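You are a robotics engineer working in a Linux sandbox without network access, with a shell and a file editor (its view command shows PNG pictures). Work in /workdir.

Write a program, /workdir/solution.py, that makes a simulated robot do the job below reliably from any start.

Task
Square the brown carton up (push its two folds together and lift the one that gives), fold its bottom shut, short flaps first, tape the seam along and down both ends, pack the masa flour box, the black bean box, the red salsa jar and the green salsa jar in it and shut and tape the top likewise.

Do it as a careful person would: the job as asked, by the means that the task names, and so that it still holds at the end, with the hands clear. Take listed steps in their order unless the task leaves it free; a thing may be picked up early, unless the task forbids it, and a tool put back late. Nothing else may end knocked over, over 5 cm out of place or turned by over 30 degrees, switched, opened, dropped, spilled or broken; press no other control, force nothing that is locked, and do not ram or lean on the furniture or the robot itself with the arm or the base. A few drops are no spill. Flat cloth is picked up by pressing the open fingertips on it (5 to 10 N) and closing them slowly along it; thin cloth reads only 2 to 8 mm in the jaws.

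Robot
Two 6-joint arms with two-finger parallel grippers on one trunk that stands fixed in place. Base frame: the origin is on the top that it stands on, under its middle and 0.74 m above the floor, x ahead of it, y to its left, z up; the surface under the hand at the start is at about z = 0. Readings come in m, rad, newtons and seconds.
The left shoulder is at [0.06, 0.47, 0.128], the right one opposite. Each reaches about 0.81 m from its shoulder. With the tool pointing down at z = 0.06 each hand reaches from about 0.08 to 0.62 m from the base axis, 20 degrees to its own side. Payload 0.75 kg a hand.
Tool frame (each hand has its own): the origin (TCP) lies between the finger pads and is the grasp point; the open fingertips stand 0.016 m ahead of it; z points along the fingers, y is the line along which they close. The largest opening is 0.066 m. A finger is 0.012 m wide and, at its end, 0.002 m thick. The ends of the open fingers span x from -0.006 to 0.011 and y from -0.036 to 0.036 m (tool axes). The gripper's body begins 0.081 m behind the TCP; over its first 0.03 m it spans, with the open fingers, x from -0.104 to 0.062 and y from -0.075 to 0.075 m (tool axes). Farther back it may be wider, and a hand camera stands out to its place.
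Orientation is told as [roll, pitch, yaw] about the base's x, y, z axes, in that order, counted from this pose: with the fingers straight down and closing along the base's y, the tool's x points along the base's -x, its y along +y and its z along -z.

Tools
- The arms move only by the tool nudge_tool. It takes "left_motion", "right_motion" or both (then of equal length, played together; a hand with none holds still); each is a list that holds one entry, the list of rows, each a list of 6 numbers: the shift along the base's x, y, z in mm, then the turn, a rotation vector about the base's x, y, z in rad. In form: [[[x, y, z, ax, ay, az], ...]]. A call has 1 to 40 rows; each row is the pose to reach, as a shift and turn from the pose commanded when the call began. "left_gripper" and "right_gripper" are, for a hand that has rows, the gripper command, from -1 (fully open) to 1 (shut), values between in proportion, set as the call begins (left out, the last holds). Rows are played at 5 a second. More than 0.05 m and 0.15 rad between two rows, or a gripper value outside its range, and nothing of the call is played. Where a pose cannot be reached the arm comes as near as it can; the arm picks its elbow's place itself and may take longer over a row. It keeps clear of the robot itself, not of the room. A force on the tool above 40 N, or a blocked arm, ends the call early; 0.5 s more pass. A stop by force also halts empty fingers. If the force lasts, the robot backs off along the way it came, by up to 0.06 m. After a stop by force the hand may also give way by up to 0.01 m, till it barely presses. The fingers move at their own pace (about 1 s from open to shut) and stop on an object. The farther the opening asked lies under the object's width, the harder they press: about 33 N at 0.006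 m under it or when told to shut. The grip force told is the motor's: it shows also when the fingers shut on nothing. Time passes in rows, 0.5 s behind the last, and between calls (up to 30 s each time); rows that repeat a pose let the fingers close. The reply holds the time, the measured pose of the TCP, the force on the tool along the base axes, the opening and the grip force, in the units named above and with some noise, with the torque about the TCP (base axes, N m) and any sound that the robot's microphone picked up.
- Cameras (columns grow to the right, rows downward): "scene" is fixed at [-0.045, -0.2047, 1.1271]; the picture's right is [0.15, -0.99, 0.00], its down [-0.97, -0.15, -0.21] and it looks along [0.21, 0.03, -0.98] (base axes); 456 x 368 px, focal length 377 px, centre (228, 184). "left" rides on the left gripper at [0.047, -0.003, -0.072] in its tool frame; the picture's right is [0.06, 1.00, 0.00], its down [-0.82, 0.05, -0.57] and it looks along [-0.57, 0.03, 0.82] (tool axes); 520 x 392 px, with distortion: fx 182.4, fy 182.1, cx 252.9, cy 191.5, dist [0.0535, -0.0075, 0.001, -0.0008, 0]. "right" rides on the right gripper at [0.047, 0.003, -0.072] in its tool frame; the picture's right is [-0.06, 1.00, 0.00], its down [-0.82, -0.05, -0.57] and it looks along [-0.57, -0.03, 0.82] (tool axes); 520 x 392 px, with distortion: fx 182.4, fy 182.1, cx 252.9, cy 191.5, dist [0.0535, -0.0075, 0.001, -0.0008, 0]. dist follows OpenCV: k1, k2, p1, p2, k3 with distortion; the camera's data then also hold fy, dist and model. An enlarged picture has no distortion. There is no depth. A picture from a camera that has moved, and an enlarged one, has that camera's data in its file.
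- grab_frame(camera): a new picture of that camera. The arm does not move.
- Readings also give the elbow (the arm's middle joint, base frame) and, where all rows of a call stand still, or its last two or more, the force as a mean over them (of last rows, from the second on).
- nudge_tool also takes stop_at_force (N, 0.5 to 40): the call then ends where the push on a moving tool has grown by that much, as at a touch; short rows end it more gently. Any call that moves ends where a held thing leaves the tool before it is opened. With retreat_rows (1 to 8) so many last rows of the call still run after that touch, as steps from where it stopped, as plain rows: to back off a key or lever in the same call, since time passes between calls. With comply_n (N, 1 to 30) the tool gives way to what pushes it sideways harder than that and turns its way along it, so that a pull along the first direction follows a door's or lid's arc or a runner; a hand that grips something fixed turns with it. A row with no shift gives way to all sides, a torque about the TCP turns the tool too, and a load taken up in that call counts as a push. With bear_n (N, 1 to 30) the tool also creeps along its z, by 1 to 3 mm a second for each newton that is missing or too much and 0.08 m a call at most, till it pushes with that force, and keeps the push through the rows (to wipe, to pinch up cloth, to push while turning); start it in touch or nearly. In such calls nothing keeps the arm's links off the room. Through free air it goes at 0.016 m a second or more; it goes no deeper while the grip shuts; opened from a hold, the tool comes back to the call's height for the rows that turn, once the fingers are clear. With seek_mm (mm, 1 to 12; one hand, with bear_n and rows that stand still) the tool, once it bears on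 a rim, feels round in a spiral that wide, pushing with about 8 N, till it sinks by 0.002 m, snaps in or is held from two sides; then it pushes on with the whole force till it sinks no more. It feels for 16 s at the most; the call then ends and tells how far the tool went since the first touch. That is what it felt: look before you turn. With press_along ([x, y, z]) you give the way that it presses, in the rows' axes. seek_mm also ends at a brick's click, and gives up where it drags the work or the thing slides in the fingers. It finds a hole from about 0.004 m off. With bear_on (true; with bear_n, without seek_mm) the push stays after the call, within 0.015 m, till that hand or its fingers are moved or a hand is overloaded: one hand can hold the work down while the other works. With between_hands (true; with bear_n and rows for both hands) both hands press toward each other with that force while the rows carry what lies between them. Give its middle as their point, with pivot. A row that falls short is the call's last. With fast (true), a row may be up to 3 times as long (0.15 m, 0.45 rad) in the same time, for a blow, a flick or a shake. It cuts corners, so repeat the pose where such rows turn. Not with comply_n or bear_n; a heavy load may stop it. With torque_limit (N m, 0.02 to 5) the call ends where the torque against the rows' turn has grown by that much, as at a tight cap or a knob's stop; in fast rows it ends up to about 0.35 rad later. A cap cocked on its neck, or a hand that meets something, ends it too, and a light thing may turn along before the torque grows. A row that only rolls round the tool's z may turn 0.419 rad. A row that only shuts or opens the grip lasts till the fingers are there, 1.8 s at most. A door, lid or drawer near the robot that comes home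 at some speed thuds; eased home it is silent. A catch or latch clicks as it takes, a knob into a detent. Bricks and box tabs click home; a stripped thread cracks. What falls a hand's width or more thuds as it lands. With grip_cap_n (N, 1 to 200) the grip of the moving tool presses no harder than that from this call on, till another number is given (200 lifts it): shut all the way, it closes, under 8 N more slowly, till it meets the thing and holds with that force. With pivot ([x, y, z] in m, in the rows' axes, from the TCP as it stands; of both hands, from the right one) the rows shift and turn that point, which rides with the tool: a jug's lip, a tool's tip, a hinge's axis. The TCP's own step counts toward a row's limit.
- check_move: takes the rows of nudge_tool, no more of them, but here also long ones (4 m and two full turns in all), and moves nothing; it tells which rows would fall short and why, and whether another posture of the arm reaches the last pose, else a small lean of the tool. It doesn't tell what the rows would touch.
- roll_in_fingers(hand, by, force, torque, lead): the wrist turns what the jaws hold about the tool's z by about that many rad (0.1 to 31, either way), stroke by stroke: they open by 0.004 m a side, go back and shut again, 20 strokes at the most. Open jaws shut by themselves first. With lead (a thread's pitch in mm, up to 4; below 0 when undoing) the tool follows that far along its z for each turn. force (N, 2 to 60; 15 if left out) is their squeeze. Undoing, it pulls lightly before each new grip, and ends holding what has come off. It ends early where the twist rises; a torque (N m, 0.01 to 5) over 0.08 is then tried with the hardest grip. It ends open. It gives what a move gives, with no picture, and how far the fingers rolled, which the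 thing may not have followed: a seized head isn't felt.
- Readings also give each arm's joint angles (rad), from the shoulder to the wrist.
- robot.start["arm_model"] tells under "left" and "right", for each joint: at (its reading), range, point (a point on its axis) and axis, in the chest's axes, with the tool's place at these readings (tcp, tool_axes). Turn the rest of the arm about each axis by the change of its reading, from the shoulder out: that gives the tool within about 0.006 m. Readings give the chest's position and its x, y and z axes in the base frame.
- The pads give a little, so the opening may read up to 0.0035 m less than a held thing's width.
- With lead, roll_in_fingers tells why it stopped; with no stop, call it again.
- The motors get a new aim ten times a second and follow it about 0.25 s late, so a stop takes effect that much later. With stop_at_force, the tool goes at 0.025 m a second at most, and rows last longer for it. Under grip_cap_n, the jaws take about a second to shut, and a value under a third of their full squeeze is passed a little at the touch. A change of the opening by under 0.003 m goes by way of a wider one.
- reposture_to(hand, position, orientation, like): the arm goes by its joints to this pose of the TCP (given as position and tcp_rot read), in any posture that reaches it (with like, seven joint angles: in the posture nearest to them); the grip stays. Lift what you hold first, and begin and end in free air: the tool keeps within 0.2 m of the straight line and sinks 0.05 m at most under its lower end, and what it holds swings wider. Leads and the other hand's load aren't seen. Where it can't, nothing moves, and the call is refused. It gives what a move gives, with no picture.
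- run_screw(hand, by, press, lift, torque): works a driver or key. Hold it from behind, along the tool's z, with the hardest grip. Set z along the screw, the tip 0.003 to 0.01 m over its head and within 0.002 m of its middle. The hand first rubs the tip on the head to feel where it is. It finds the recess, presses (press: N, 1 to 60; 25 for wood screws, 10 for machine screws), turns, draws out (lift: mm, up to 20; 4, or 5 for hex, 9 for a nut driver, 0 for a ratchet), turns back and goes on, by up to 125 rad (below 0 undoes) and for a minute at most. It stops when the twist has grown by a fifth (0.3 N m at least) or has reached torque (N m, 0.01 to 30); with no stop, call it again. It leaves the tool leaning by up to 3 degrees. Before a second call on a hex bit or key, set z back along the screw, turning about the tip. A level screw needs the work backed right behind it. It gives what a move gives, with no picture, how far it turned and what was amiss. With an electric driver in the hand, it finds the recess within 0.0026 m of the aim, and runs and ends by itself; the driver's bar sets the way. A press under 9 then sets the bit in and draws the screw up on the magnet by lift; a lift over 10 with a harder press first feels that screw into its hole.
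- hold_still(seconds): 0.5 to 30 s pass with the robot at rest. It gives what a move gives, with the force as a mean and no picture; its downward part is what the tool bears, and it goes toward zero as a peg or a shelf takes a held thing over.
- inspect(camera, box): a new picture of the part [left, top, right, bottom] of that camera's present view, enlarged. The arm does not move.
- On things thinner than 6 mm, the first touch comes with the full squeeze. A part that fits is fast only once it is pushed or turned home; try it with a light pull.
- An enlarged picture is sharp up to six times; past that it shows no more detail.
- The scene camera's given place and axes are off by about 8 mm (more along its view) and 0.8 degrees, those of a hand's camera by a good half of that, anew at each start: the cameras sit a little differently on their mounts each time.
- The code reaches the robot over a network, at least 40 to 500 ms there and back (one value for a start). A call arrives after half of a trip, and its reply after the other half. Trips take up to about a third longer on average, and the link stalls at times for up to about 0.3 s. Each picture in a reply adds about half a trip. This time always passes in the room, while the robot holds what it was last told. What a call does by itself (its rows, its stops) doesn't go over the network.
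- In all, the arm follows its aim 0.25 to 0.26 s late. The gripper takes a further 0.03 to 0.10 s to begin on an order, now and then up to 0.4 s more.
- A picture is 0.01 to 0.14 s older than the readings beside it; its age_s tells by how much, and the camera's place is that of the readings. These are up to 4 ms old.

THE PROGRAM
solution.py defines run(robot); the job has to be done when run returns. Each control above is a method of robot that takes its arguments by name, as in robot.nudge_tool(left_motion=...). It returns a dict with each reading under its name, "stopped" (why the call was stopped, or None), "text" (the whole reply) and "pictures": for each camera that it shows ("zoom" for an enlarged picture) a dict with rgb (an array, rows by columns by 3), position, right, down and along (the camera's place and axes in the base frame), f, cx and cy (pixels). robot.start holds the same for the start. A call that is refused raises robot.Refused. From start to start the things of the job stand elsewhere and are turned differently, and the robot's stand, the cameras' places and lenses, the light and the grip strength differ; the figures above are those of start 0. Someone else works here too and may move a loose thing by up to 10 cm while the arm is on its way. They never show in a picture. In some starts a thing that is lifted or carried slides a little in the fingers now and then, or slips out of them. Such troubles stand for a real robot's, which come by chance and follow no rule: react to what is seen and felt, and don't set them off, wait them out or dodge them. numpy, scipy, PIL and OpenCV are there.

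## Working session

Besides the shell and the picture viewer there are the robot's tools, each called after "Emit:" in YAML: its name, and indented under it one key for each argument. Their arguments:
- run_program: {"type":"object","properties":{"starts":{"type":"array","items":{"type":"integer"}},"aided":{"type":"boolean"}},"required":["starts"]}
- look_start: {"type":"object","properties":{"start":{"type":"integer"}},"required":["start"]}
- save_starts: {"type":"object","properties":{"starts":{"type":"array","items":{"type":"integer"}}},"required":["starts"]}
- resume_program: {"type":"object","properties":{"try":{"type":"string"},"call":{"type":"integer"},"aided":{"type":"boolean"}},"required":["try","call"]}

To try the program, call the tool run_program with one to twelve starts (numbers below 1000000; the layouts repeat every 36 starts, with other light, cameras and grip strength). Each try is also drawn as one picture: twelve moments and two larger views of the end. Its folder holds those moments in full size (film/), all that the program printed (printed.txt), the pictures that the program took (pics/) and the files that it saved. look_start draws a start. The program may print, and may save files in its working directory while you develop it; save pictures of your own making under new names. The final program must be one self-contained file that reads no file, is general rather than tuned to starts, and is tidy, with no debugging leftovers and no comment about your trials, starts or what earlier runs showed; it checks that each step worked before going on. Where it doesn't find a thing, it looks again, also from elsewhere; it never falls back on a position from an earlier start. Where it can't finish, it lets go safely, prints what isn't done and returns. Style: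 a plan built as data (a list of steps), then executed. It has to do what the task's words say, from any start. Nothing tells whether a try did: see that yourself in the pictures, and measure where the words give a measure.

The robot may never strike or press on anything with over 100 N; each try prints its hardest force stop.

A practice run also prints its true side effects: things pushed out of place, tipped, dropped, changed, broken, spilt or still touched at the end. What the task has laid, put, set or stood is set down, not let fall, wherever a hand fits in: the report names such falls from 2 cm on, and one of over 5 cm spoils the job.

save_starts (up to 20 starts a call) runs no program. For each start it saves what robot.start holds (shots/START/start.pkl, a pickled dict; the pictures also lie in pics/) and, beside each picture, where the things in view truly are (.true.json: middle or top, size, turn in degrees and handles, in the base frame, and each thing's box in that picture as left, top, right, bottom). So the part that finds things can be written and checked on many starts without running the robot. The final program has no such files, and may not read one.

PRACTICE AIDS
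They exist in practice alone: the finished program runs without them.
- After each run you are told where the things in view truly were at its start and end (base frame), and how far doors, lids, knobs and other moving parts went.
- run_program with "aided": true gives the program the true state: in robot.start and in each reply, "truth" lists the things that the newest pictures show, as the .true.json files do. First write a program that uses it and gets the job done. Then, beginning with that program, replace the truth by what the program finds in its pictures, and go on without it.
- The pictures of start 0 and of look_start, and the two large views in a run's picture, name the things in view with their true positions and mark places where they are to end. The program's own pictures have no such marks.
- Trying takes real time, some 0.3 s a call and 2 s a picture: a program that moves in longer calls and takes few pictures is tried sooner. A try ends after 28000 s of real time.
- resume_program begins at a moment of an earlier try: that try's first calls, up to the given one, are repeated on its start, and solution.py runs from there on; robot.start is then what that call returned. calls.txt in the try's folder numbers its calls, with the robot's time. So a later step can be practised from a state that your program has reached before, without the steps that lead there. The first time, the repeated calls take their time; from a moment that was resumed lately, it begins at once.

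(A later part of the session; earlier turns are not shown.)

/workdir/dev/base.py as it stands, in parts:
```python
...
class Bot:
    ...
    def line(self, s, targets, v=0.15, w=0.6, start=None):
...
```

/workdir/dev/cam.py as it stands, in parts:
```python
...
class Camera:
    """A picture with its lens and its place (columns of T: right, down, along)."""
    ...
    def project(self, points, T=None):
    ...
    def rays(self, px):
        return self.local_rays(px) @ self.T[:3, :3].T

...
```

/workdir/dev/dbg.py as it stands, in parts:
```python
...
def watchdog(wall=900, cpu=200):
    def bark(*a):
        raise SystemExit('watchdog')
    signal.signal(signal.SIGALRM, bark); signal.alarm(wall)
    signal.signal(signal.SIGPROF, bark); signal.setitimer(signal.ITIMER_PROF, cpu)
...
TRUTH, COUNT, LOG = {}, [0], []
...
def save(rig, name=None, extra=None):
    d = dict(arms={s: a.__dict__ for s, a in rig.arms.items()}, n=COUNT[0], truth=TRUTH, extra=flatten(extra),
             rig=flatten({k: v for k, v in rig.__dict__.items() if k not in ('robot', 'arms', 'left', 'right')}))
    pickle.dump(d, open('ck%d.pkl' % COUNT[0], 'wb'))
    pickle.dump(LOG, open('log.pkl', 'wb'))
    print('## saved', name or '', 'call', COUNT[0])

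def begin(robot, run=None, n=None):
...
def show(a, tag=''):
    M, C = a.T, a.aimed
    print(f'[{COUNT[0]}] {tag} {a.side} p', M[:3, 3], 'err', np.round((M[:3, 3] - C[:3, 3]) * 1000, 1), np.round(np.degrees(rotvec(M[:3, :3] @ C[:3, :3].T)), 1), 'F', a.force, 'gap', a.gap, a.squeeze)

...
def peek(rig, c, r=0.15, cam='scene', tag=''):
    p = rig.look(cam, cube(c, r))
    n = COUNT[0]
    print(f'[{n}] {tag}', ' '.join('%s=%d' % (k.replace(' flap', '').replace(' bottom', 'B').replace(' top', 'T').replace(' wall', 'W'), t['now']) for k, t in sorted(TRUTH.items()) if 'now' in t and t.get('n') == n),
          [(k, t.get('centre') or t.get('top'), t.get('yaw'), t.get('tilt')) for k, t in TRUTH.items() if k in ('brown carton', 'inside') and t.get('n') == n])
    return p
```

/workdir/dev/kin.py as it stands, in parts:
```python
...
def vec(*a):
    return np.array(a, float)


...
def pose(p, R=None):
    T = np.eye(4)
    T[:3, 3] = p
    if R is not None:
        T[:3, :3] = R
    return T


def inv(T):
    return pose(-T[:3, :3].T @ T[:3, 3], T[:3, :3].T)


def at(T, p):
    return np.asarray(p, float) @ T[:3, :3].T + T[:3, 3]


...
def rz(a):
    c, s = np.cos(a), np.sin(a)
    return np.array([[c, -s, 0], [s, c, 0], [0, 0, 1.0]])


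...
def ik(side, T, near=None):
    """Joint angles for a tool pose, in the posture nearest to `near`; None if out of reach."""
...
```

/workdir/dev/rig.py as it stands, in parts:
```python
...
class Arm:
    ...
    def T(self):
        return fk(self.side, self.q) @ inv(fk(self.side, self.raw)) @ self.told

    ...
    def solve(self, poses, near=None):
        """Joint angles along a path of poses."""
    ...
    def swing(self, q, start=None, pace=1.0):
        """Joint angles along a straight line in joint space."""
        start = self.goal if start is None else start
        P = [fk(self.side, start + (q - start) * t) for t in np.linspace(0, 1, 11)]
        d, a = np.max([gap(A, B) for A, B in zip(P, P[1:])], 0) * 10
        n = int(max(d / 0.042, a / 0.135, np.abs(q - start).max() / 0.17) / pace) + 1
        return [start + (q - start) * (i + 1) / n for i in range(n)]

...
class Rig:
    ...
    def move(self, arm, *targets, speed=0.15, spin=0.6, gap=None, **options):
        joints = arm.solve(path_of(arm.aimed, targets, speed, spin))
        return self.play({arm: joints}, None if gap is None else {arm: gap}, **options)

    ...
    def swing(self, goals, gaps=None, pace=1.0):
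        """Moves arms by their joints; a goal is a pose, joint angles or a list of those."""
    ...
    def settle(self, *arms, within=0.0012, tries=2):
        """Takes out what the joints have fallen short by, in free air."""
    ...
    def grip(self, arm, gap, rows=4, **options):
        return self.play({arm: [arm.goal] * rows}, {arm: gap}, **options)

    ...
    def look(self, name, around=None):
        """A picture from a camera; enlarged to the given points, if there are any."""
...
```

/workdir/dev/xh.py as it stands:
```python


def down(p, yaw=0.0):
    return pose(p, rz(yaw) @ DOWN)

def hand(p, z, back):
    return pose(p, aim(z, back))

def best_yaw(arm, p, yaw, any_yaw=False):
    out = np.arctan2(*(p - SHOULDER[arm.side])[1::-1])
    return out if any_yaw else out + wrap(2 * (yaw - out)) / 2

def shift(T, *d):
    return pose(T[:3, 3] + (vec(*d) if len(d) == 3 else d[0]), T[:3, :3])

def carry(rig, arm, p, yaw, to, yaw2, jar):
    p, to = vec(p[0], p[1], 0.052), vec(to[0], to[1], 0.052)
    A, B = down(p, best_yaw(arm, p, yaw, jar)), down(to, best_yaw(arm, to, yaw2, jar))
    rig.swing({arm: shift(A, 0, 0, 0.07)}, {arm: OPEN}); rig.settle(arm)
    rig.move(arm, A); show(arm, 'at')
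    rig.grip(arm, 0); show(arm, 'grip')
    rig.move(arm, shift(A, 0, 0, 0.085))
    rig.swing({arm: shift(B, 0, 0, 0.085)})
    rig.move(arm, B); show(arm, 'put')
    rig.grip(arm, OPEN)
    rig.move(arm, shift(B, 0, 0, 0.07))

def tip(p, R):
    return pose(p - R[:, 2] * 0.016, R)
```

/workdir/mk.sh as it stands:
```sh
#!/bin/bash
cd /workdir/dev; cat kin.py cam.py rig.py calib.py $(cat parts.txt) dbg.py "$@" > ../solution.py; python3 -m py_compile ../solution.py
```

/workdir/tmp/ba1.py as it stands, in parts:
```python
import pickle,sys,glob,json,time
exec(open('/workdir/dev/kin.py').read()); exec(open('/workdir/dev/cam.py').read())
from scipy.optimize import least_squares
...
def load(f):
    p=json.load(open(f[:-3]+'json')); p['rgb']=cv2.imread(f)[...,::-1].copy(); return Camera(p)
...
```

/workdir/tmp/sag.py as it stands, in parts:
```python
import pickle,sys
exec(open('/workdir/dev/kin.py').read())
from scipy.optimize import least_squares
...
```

View /workdir/tmp/m.png

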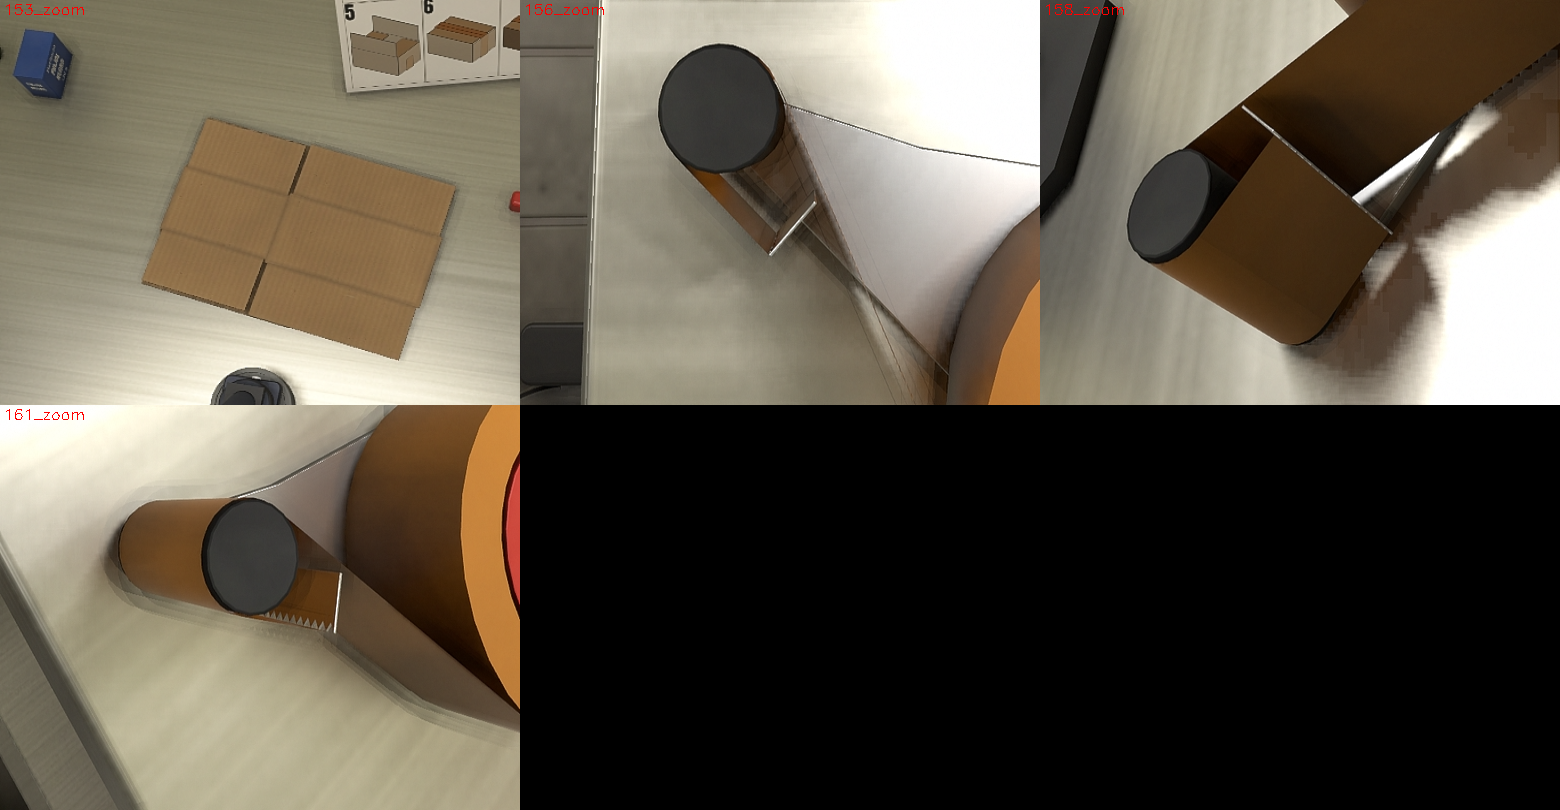

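```bash
cd /workdir; cat > tmp/g.py <<'E'
import pickle,sys
exec(open('/workdir/dev/kin.py').read()); exec(open('/workdir/dev/cam.py').read())
np.set_printoptions(precision=4,suppress=True,linewidth=170)
def mk(d): c=Camera.__new__(Camera); c.__dict__.update(d); return c
cs,g=pickle.load(open('runs/012_start0/cams.pkl','rb')); cs=[mk(c) for c in cs]
c2=[mk(c) for c in pickle.load(open('runs/011_start0/cams.pkl','rb'))]
G=pose(vec(*g['centre'][:2],0),rz(np.radians(g['yaw'])))
def tri(cams,pxs):
    A,b=0,0
    for c,p in zip(cams,pxs):
        d=c.rays(np.array(p,float)); M=np.eye(3)-np.outer(d,d); A=A+M; b=b+M@c.T[:3,3]
    return at(inv(G),np.linalg.solve(A,b))
k=392/405
print('roller top',tri(cs,[(202,108*k),(129,206*k),(250,151*k)]))
print('blade tip top',tri(cs,[(250,255*k),(236,140*k),(335,227*k)]))
print('blade root top',tri(cs,[(295,203*k),(203,107*k),(341,168*k)]))
out=[]
for c,z in ((c2[0],0.054),(c2[2],0.047),(cs[0],0.054)):
    u,v=np.meshgrid(np.arange(1400),np.arange(600))
    px=c.project(at(G,np.stack([(u-700)/4000,(300-v)/4000,u*0+z],-1))).astype(np.float32)
    im=cv2.remap(c.rgb,px[...,0],px[...,1],cv2.INTER_CUBIC)
    for i in range(-16,17,2):
        cv2.line(im,(700+i*40,0),(700+i*40,600),(0,200,255),1); cv2.putText(im,str(i*10),(700+i*40,12),0,0.5,(0,0,255),1)
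    for i in range(-6,7,2):
        cv2.line(im,(0,300-i*40),(1400,300-i*40),(0,200,255),1); cv2.putText(im,str(i*10),(0,300-i*40),0,0.5,(0,0,255),1)
    out.append(im)
out[0][:,1050:]=out[2][:,1050:]
out[0][:,:520]=out[1][:,:520]
cv2.imwrite('tmp/m.png',out[0][...,::-1]); print(g)
E
timeout 60 python3 tmp/g.py
```

```text
roller top [ 0.1408 -0.0557  0.057 ]
blade tip top [ 0.1301 -0.0294  0.0558]
blade root top [ 0.1215 -0.039   0.0567]
{'name': 'red tape gun', 'centre': [0.334, -0.433, 0.029], 'size': [0.307, 0.125, 0.058], 'yaw': -93.0, 'tilt': 0, 'foot_top_z': [0.0, 0.058], 'handles': [[0.322, -0.339, 0.029]], 'n': 119}
```

View /workdir/tmp/m.png

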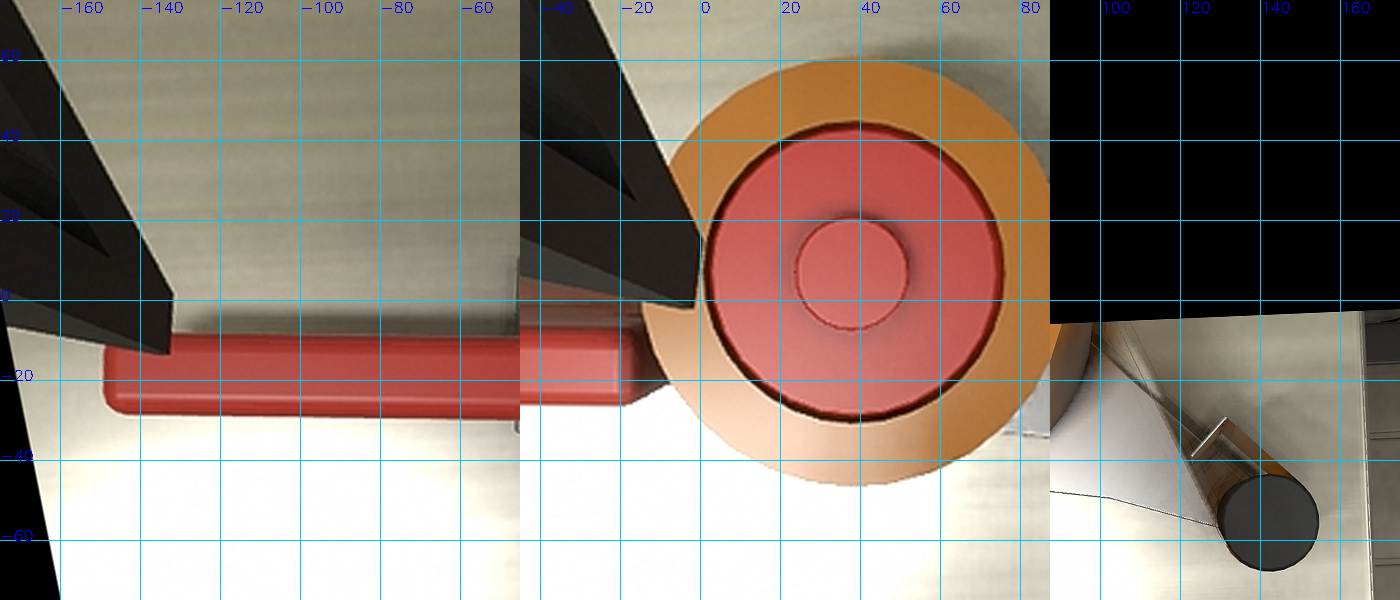

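```bash
cd /workdir/dev
cat >> xh.py <<'E'

def gun_truth():
    g = TRUTH['red tape gun']
    h = np.array(g['handles'][0]); c = np.array(g['centre'])
    yaw = np.radians(g['yaw']); R = rz(yaw)
    return pose(vec(c[0], c[1], 0.03) + R @ vec(0.141, -0.055, 0), R)

def gun_at(p, t, lean):
    """Gun frame with roller centre p, travel t, handle leaning forward by lean from the vertical."""
    a = -(Z * np.cos(lean) + t * np.sin(lean)); k = np.cross(Z, t)
    return pose(p, np.column_stack([a, np.cross(k, a), k]))

def gun_grip(alpha, a, k=-0.006):
    return hand(vec(a, 0.037, k), vec(np.cos(alpha), 0, -np.sin(alpha)), -Z)
E
cat > e7.py <<'E'
def run(robot):
    watchdog(600)
    rig, _ = begin(robot, 9, 118)
    L, R = rig.left, rig.right
    rig.look('right')
    G = gun_truth(); H = gun_grip(np.radians(35), -0.235)
    A = G @ H
    q = ik('right', shift(A, 0, 0, 0.08)); print(q, ik('right', A))
    rig.swing({R: q}); rig.settle(R)
    rig.move(R, A, speed=0.06); rig.settle(R); show(R); rig.look('right'); rig.grip(R, 0); show(R)
    save(rig, extra=(G, H))
    rig.move(R, shift(A, 0, 0, 0.03), speed=0.03); show(R)
    rig.look('right'); print(TRUTH['red tape gun'])
    rig.move(R, shift(A, 0, 0, 0.10), speed=0.05); show(R)
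    rig.look('right'); print(TRUTH['red tape gun'])
    peek(rig, G[:3, 3] + vec(0, 0.15, 0.1), 0.2)
    save(rig, extra=(G, H))
E
../mk.sh xh.py e7.py
```

```text
(no output)
```

Emit:
resume_program:
  try: "009_start0"
  call: 118
  aided: true

```text
start 0: the program ran to its end; ended at 257 s after 14 calls; force stops 0; side effects: kit gun is still touched; picture: runs/013_start0/film.png
truly, at the start (base frame, m): masa flour box middle [0.235, 0.176, 0.038], turned 149.0 degrees; brown carton inside top [0.012, -0.191, 0.079], turned -89.0 degrees; black bean box middle [0.312, -0.132, 0.033], turned 86.0 degrees; red salsa jar middle [0.41, 0.084, 0.036], turned 130.0 degrees; green salsa jar middle [0.223, -0.033, 0.036], turned 179.0 degrees; red tape gun middle [0.328, -0.435, 0.029], turned -87.0 degrees; brown carton back top flap middle [0.147, -0.339, 0.011], turned to 0.0 degrees (shut 90.0, open 0.0); brown carton back wall middle [0.058, -0.34, 0.011], turned to 178.0 degrees (shut 90.0, open 0.0); brown carton front top flap middle [0.145, -0.189, 0.002], turned to 0.0 degrees (shut 90.0, open 0.0); brown carton left top flap middle [0.141, -0.159, 0.008], turned to 0.0 degrees (shut 90.0, open 0.0); brown carton back bottom flap middle [-0.031, -0.341, 0.011], turned to 0.0 degrees (shut 90.0, open 0.0); carton leaflet middle [0.603, -0.216, 0.133], turned -76.0 degrees; brown carton left wall middle [0.056, -0.16, 0.008], turned to 2.0 degrees (shut 90.0, open 0.0)
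truly, at the end (base frame, m): brown carton middle [0.252, 0.062, 0.002], turned -98.0 degrees; masa flour box middle [0.387, 0.669, 0.038], turned 178.0 degrees; brown carton inside top [0.208, 0.069, 0.079], turned -98.0 degrees; black bean box middle [0.423, 0.371, 0.033], turned -179.0 degrees; red salsa jar middle [0.423, 0.58, 0.036], turned -166.0 degrees; green salsa jar middle [0.437, 0.475, 0.036], turned -109.0 degrees; red tape gun middle [0.334, -0.429, 0.087], turned -93.0 degrees; brown carton back top flap middle [0.318, -0.099, 0.011], turned to -0.1 degrees (shut 90.0, open 0.0); brown carton back wall middle [0.23, -0.086, 0.011], turned to 178.0 degrees (shut 90.0, open 0.0); carton leaflet middle [0.603, -0.216, 0.133], turned -76.0 degrees; brown carton back bottom flap middle [0.142, -0.073, 0.011], turned to 0.0 degrees (shut 90.0, open 0.0); brown carton left bottom flap middle [0.173, 0.104, 0.008], turned to 0.0 degrees (shut 90.0, open 0.0); brown carton left wall middle [0.257, 0.092, 0.008], turned to 2.0 degrees (shut 90.0, open 0.0); brown carton left top flap middle [0.341, 0.079, 0.008], turned to 0.2 degrees (shut 90.0, open 0.0); brown carton front bottom flap middle [0.164, 0.075, 0.002], turned to 0.1 degrees (shut 90.0, open 0.0); brown carton front top flap middle [0.34, 0.049, 0.002], turned to 0.1 degrees (shut 90.0, open 0.0)
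truly, parts that move: brown carton back top flap turns from 90 (shut) to 0 (open) degrees: 0 at the start, -0.1 to 0 on the way, -0.1 at the end; brown carton back wall turns from 90 (shut) to 0 (open) degrees: 178 at the start, 178 to 178 on the way, 178 at the end; brown carton front top flap turns from 90 (shut) to 0 (open) degrees: 0 at the start, 0 to 0.1 on the way, 0.1 at the end; brown carton left top flap turns from 90 (shut) to 0 (open) degrees: 0 at the start, 0 to 0.2 on the way, 0.2 at the end; brown carton back bottom flap turns from 90 (shut) to 0 (open) degrees: 0 at the start, 0 to 0 on the way, 0 at the end; brown carton left wall turns from 90 (shut) to 0 (open) degrees: 2 at the start, 2 to 2 on the way, 2 at the end; brown carton left bottom flap turns from 90 (shut) to 0 (open) degrees: 0 at the start, 0 to 0 on the way, 0 at the end; brown carton right wall turns from 90 (shut) to 0 (open) degrees: 2 at the start, 2 to 2 on the way, 2 at the end
[ 0.831   0.3346  1.8516 -0.5575  1.7577  2.5861] [ 0.831   0.5092  1.896  -0.5467  1.571   2.7013]
[125]  right p [ 0.3206 -0.3387  0.0237] err [-0.4 -0.6 -0.3] [-0.4  0.1 -0. ] F [-1.9 -3.  -2.6] gap 0.0659 0.0
[127]  right p [ 0.3212 -0.338   0.0243] err [0.3 0.2 0.3] [-0.3 -0.2  0. ] F [-2.7 -3.9  0.7] gap 0.0217 32.7
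## saved  call 127
[128]  right p [ 0.3203 -0.3374  0.0497] err [-0.7  0.7 -4.3] [0.  0.2 0.2] F [-0.8 -1.9 -8.7] gap 0.0217 33.3
{'name': 'red tape gun', 'centre': [0.334, -0.433, 0.045], 'size': [0.307, 0.125, 0.058], 'yaw': -92.0, 'tilt': 7, 'foot_top_z': [-0.002, 0.092], 'handles': [[0.321, -0.34, 0.056]], 'n': 129}
[130]  right p [ 0.3199 -0.3367  0.1186] err [-1.   1.5 -5.4] [0.2 0.5 0.2] F [-0.2 -1.  -8.4] gap 0.0219 33.5
{'name': 'red tape gun', 'centre': [0.334, -0.429, 0.087], 'size': [0.307, 0.125, 0.058], 'yaw': -93.0, 'tilt': 25, 'foot_top_z': [-0.005, 0.179], 'handles': [[0.321, -0.344, 0.126]], 'n': 131}
[132]  backB=0 backT=0 backW=178 frontB=0 frontT=0 leftB=0 leftT=0 leftW=2 [('brown carton', [0.252, 0.062, 0.002], -98.0, 0), ('inside', [0.208, 0.069, 0.079], -98.0, None)]
## saved  call 132
```

```bash
cd /workdir; ./mont.py last zoom,right 4 400 -4:
```

```text
/workdir/runs/013_start0 4
```

View /workdir/tmp/m.png

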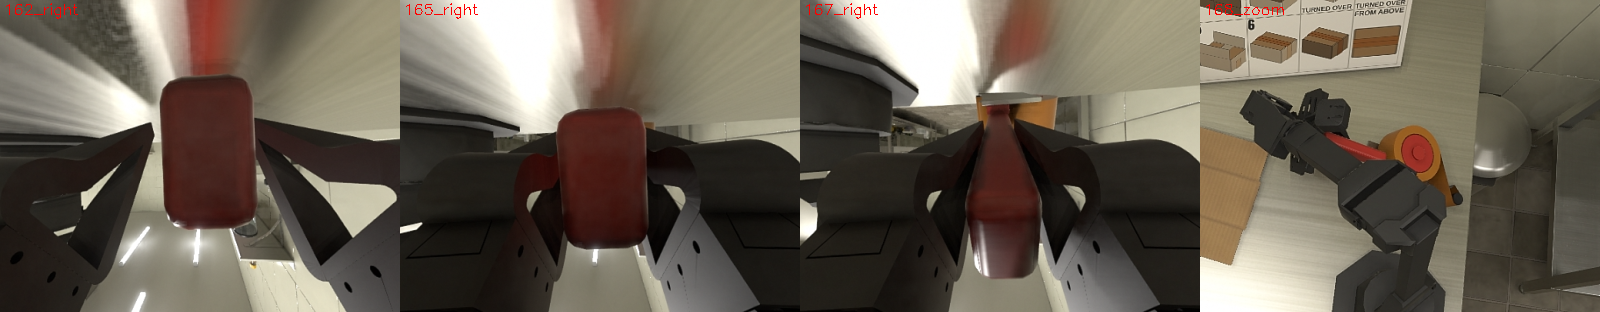

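```bash
cd /workdir; cat mk.sh; ls dev runs; wc -l dev/*.py
```

```text
#!/bin/bash
cd /workdir/dev; cat kin.py cam.py rig.py calib.py $(cat parts.txt) dbg.py "$@" > ../solution.py; python3 -m py_compile ../solution.py
dev:
base.py
calib.py
cam.py
dbg.py
e1.py
e2.py
e3.py
e4.py
e5.py
e6.py
e7.py
e_cal.py
e_cal2.py
kin.py
parts.txt
rig.py
xh.py

runs:
002_start1
003_start0
004_start0
005_start0
006_start0
007_start0
008_start0
009_start0
010_start0
011_start0
012_start0
013_start0
  125 dev/base.py
  175 dev/calib.py
   38 dev/cam.py
   82 dev/dbg.py
   22 dev/e1.py
   28 dev/e2.py
   33 dev/e3.py
   19 dev/e4.py
   22 dev/e5.py
   24 dev/e6.py
   17 dev/e7.py
   26 dev/e_cal.py
   26 dev/e_cal2.py
  130 dev/kin.py
  209 dev/rig.py
   43 dev/xh.py
 1019 total
```

```bash
cd /workdir/dev; cat kin.py cam.py rig.py
```

```text
import numpy as np
from scipy.spatial.transform import Rotation as Rot

DOWN = np.diag([-1.0, 1.0, -1.0])
X, Y, Z = np.eye(3)
SIDES = ('left', 'right')


def vec(*a):
    return np.array(a, float)


def unit(v):
    v = np.asarray(v, float)
    return v / np.linalg.norm(v)


def rot(axis, angle):
    return Rot.from_rotvec(np.asarray(axis, float) * angle).as_matrix()


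def rotvec(R):
    return Rot.from_matrix(R).as_rotvec()


def pose(p, R=None):
    T = np.eye(4)
    T[:3, 3] = p
    if R is not None:
        T[:3, :3] = R
    return T


def inv(T):
    return pose(-T[:3, :3].T @ T[:3, 3], T[:3, :3].T)


def at(T, p):
    return np.asarray(p, float) @ T[:3, :3].T + T[:3, 3]


def aim(z, back):
    """Tool axes with the fingers along z and the hand camera on the side of `back`."""
    z = unit(z)
    x = unit(np.asarray(back, float) - z * np.dot(back, z))
    return np.column_stack([x, np.cross(z, x), z])


def blend(A, B, t):
    R = Rot.from_rotvec(rotvec(B[:3, :3] @ A[:3, :3].T) * t).as_matrix() @ A[:3, :3]
    return pose(A[:3, 3] + (B[:3, 3] - A[:3, 3]) * t, R)


def gap(A, B):
    return np.linalg.norm(A[:3, 3] - B[:3, 3]), np.linalg.norm(rotvec(A[:3, :3] @ B[:3, :3].T))


SHOULDER = {'left': vec(0.06, 0.47, 0.128), 'right': vec(0.06, -0.47, 0.128)}
SIGN = {'left': vec(-1, 1, 1, -1, 1, -1), 'right': vec(1, 1, 1, 1, 1, 1)}
UPPER, FORE, HAND = vec(0.0596, 0, 0.3), 0.3, 0.1998
LOW = vec(-3.054, -1.815, 0.035, -3.054, -1.832, -3.054)
HIGH = vec(3.054, 1.221, 3.106, 3.054, 2.199, 3.054)


def rz(a):
    c, s = np.cos(a), np.sin(a)
    return np.array([[c, -s, 0], [s, c, 0], [0, 0, 1.0]])


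def ry(a):
    c, s = np.cos(a), np.sin(a)
    return np.array([[c, 0, s], [0, 1.0, 0], [-s, 0, c]])


def rx(a):
    c, s = np.cos(a), np.sin(a)
    return np.array([[1.0, 0, 0], [0, c, -s], [0, s, c]])


def chain(side, q):
    """Tool pose, joint points and joint axes; q is counted as for the right arm."""
    R0 = rz(q[0])
    R1 = R0 @ ry(q[1])
    R2 = R1 @ ry(q[2])
    R3 = R2 @ rz(q[3])
    R4 = R3 @ ry(q[4])
    s = SHOULDER[side]
    e = s + R1 @ UPPER
    w = e + R2[:, 2] * FORE
    T = pose(w + R4[:, 2] * HAND, R4 @ rz(q[5]))
    return T, np.array([s, s, e, w, w, w]), np.array([Z, R0[:, 1], R0[:, 1], R2[:, 2], R3[:, 1], R4[:, 2]])


def fk(side, q):
    return chain(side, q)[0]


def jacobian(side, q):
    T, points, axes = chain(side, q)
    return np.vstack([np.cross(axes, T[:3, 3] - points).T, axes.T])


def wrap(a):
    return (a + np.pi) % (2 * np.pi) - np.pi


def ik(side, T, near=None):
    """Joint angles for a tool pose, in the posture nearest to `near`; None if out of reach."""
    w = T[:3, 3] - T[:3, 2] * HAND - SHOULDER[side]
    upper, lead = np.linalg.norm(UPPER), np.arctan2(UPPER[0], UPPER[2])
    r, d = np.hypot(w[0], w[1]), np.linalg.norm(w)
    c = (d * d - upper ** 2 - FORE ** 2) / (2 * upper * FORE)
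    if abs(c) > 1:
        return None
    bend = np.arccos(c)
    q0 = np.arctan2(w[1], w[0])
    q1 = np.arctan2(r, w[2]) - np.arctan2(FORE * np.sin(bend), upper + FORE * c) - lead
    q2 = bend + lead
    M = (rz(q0) @ ry(q1 + q2)).T @ T[:3, :3]
    q3, q4, q5 = np.arctan2(M[1, 2], M[0, 2]), np.arccos(np.clip(M[2, 2], -1, 1)), np.arctan2(M[2, 1], -M[2, 0])
    both = [vec(q0, q1, q2, q3, q4, q5), vec(q0, q1, q2, wrap(q3 + np.pi), -q4, wrap(q5 + np.pi))]
    if near is None:
        return min(both, key=lambda q: abs(q[3]))
    for q in both:
        q[[3, 5]] = near[[3, 5]] + wrap(q[[3, 5]] - near[[3, 5]])
    return min(both, key=lambda q: np.abs(q - near).sum())


def margin(q):
    return -1.0 if q is None else min((q - LOW).min(), (HIGH - q).min())
import cv2
from scipy.ndimage import map_coordinates
from scipy.optimize import least_squares


class Camera:
    """A picture with its lens and its place (columns of T: right, down, along)."""

    def __init__(self, pic, T=None):
        self.rgb = pic.get('rgb')
        self.K = np.array([[pic['f'], 0, pic['cx']], [0, pic.get('fy', pic['f']), pic['cy']], [0, 0, 1]])
        self.dist = np.array(pic.get('dist', np.zeros(5)), float)
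        R = Rot.from_matrix(np.column_stack([pic['right'], pic['down'], pic['along']])).as_matrix()
        self.told = pose(pic['position'], R)
        self.T = self.told if T is None else T

    def project(self, points, T=None):
        p = at(inv(self.T if T is None else T), points)
        x, y = np.moveaxis(p[..., :2] / np.maximum(p[..., 2:], 1e-3), -1, 0)
        k1, k2, p1, p2, _ = self.dist
        r = np.minimum(x * x + y * y, 4.0)
        s = 1 + k1 * r + k2 * r * r
        u = x * s + 2 * p1 * x * y + p2 * (r + 2 * x * x)
        v = y * s + p1 * (r + 2 * y * y) + 2 * p2 * x * y
        return np.stack([self.K[0, 0] * u + self.K[0, 2], self.K[1, 1] * v + self.K[1, 2]], -1) - 0.5

    def local_rays(self, px):
        px = np.asarray(px, float) + 0.5
        n = cv2.undistortPointsIter(px.reshape(-1, 1, 2), self.K, self.dist, None, None, (3, 30, 1e-6)).reshape(px.shape)
        d = np.concatenate([n, np.ones(px.shape[:-1] + (1,))], -1)
        return d / np.linalg.norm(d, axis=-1, keepdims=True)

    def rays(self, px):
        return self.local_rays(px) @ self.T[:3, :3].T

    def on_plane(self, px, z=0.0):
        d = self.rays(px)
        return self.T[:3, 3] + d * (z - self.T[2, 3]) / d[..., 2:]


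class Trouble(Exception):
    """A step did not work."""


OPEN = 0.066
FRICTION = vec(0.003, 0.004, 0.007, 0.004, 0.002, 0.004)


def sag(q):
    """How far the soft joints hang beyond their command."""
    return vec(0, 0.002 + 0.004 * np.sin(q[1] + 0.5), 0.0185 * np.sin(q[1] + q[2]), 0, 0, 0)


def path_of(start, targets, speed=0.15, spin=0.6):
    """Poses at five a second on straight lines through the targets."""
    out = []
    for end in targets:
        d, a = gap(start, end)
        n = max(1, int(np.ceil(5 * max(d / speed, a / spin))))
        out += [blend(start, end, (i + 1) / n) for i in range(n)]
        start = end
    return out


class Arm:
    """What is known of one arm. Joint angles and poses are the true ones, after calibration."""

    def __init__(self, side, reading):
        self.side = side
        self.offset = np.zeros(6)
        self.lens = np.eye(4)
        self.lean = np.zeros(6)
        self.take(reading)
        self.resync()

    def take(self, reading):
        self.raw = np.delete(reading[self.side + '_joint angles'], 2) * SIGN[self.side]
        turn = Rot.from_euler('xyz', reading[self.side + '_tcp_rot']).as_matrix() @ DOWN
        self.told = pose(reading[self.side + '_position'], turn)
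        self.gap = reading[self.side + '_finger_gap']
        self.squeeze = reading[self.side + '_grasp_force']
        self.force = np.array(reading[self.side + '_wrist_force'])

    def resync(self):
        self.cmd = fk(self.side, self.raw - sag(self.raw))
        self.goal = self.q
        self.lean[:] = 0

    def learn(self, share):
        """In free air, what the tool lies off its aim is an error in the record of the command."""
        now, aimed = self.T, self.aimed
        turn = rot(rotvec(now[:3, :3] @ aimed[:3, :3].T), share)
        self.cmd = pose(self.cmd[:3, 3] + share * (now - aimed)[:3, 3], turn @ self.cmd[:3, :3])

    @property
    def q(self):
        return self.raw + self.offset

    @property
    def T(self):
        return fk(self.side, self.q) @ inv(fk(self.side, self.raw)) @ self.told

    @property
    def aimed(self):
        return fk(self.side, self.goal)

    def solve(self, poses, near=None):
        """Joint angles along a path of poses."""
        out, q = [], self.goal if near is None else near
        for T in poses:
            q = ik(self.side, T, q)
            if margin(None if q is None else q - self.offset) < 0.01:
                raise Trouble('the %s arm cannot reach %s' % (self.side, np.round(T[:3, 3], 3)))
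            out.append(q)
        return out

    def swing(self, q, start=None, pace=1.0):
        """Joint angles along a straight line in joint space."""
        start = self.goal if start is None else start
        P = [fk(self.side, start + (q - start) * t) for t in np.linspace(0, 1, 11)]
        d, a = np.max([gap(A, B) for A, B in zip(P, P[1:])], 0) * 10
        n = int(max(d / 0.042, a / 0.135, np.abs(q - start).max() / 0.17) / pace) + 1
        return [start + (q - start) * (i + 1) / n for i in range(n)]

    def commands(self, joints):
        """Poses to command so that the joints, soft and sticky, pass through these angles."""
        out = []
        for q in joints:
            self.lean = np.clip(self.lean + (q - self.goal), -FRICTION, FRICTION)
            self.goal = q
            out.append(fk(self.side, q - self.offset - sag(q) + self.lean))
        return out


class Rig:
    """The robot's controls, in true poses."""

    def __init__(self, robot):
        self.robot = robot
        self.arms = {s: Arm(s, robot.start) for s in SIDES}
        self.left, self.right = self.arms['left'], self.arms['right']
        scene = robot.start['pictures']['scene']
        self.frame = scene['rgb'].shape[1::-1]
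        self.scene = Camera(scene)
        self.lenses = {s: Camera(robot.start['pictures'][s]) for s in SIDES}
        self.mounts = {s: inv(self.arms[s].told) @ self.lenses[s].told for s in SIDES}
        self.heard = ''

    def call(self, name, **args):
        reply = getattr(self.robot, name)(**args)
        if 'left_position' in reply:
            for arm in self.arms.values():
                arm.take(reply)
        return reply

    def play(self, joints, gaps=None, **options):
        """Runs the arms together through lists of joint angles; False if they were stopped."""
        n = max(len(j) for j in joints.values())
        cmds = {a: a.commands(list(j) + [j[-1]] * (n - len(j))) for a, j in joints.items()}
        rows, last = {a: [] for a in cmds}, {a: a.cmd for a in cmds}
        for i in range(n):
            steps = [gap(last[a], c[i]) for a, c in cmds.items()]
            k = int(max(max(d / 0.049, t / 0.147) for d, t in steps)) + 1
            for a, c in cmds.items():
                rows[a] += [blend(last[a], c[i], (j + 1) / k) for j in range(k)]
                last[a] = c[i]
        for i in range(0, len(rows[a]), 40):
            args = dict(options)
            for a, poses in rows.items():
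                args[a.side + '_motion'] = [[
                    np.r_[(T[:3, 3] - a.cmd[:3, 3]) * 1000, rotvec(T[:3, :3] @ a.cmd[:3, :3].T)].round(5).tolist()
                    for T in poses[i:i + 40]]]
                a.cmd = poses[i:i + 40][-1]
                if gaps and a in gaps:
                    args[a.side + '_gripper'] = float(1 - 2 * np.clip(gaps[a] / OPEN, 0, 1))
            reply = self.call('nudge_tool', **args)
            self.heard = reply['text']
            if reply['stopped'] or 'out of reach' in reply['text']:
                for a in rows:
                    a.resync()
                return False
        return True

    def move(self, arm, *targets, speed=0.15, spin=0.6, gap=None, **options):
        joints = arm.solve(path_of(arm.aimed, targets, speed, spin))
        return self.play({arm: joints}, None if gap is None else {arm: gap}, **options)

    def move_both(self, left, right, speed=0.15, spin=0.6, gaps=None):
        """Both hands through their targets, arriving at each pair together."""
        paths, last = {self.left: [], self.right: []}, (self.left.aimed, self.right.aimed)
        for pair in zip(left, right):
            n = max(len(path_of(A, [B], speed, spin)) for A, B in zip(last, pair))
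            for path, A, B in zip(paths.values(), last, pair):
                path += [blend(A, B, (i + 1) / n) for i in range(n)]
            last = pair
        return self.play({a: a.solve(p) for a, p in paths.items()}, gaps)

    def swing(self, goals, gaps=None, pace=1.0):
        """Moves arms by their joints; a goal is a pose, joint angles or a list of those."""
        joints = {}
        for arm, targets in goals.items():
            joints[arm], last = [], arm.goal
            for g in targets if isinstance(targets, list) else [targets]:
                q = g if g.ndim == 1 else arm.solve([g], last)[0]
                joints[arm] += arm.swing(q, last, pace)
                last = q
        done = self.play(joints, gaps)
        for arm in goals:
            arm.learn(0.8 if gap(arm.T, arm.aimed)[0] > 0.006 else 0.3)
        return done

    def settle(self, *arms, within=0.0012, tries=2):
        """Takes out what the joints have fallen short by, in free air."""
        for _ in range(tries):
            off = [a for a in arms if gap(a.T, a.aimed)[0] > within]
            if not off:
                return
            for a in off:
                error = a.goal - a.q
                a.lean = np.where(abs(error) > 0.0015, np.sign(error) * FRICTION, a.lean)
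                a.learn(1.0)
            self.play({a: [a.goal] for a in off})

    def grip(self, arm, gap, rows=4, **options):
        return self.play({arm: [arm.goal] * rows}, {arm: gap}, **options)

    def place_of(self, name):
        if name == 'scene':
            return self.scene.T
        return self.arms[name].T @ self.mounts[name] @ self.arms[name].lens

    def look(self, name, around=None):
        """A picture from a camera; enlarged to the given points, if there are any."""
        if around is None:
            picture = self.call('grab_frame', camera=name)['pictures'][name]
        else:
            lens = self.scene if name == 'scene' else self.lenses[name]
            size = vec(*lens.rgb.shape[1::-1])
            px = np.clip(lens.project(around, self.place_of(name)), 0, size)
            half = size / 2 * np.clip((np.ptp(px, axis=0) / size).max(), 1 / 6, 1)
            middle = np.clip((px.min(0) + px.max(0)) / 2, half, size - half)
            box = np.r_[middle - half, middle + half].round().astype(int).tolist()
            picture = self.call('inspect', camera=name, box=box)['pictures']['zoom']
        camera = Camera(picture)
        told = self.scene.told if name == 'scene' else self.arms[name].told @ self.mounts[name]
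        camera.T = self.place_of(name) @ pose(np.zeros(3), told[:3, :3].T @ camera.told[:3, :3])
        return camera
```

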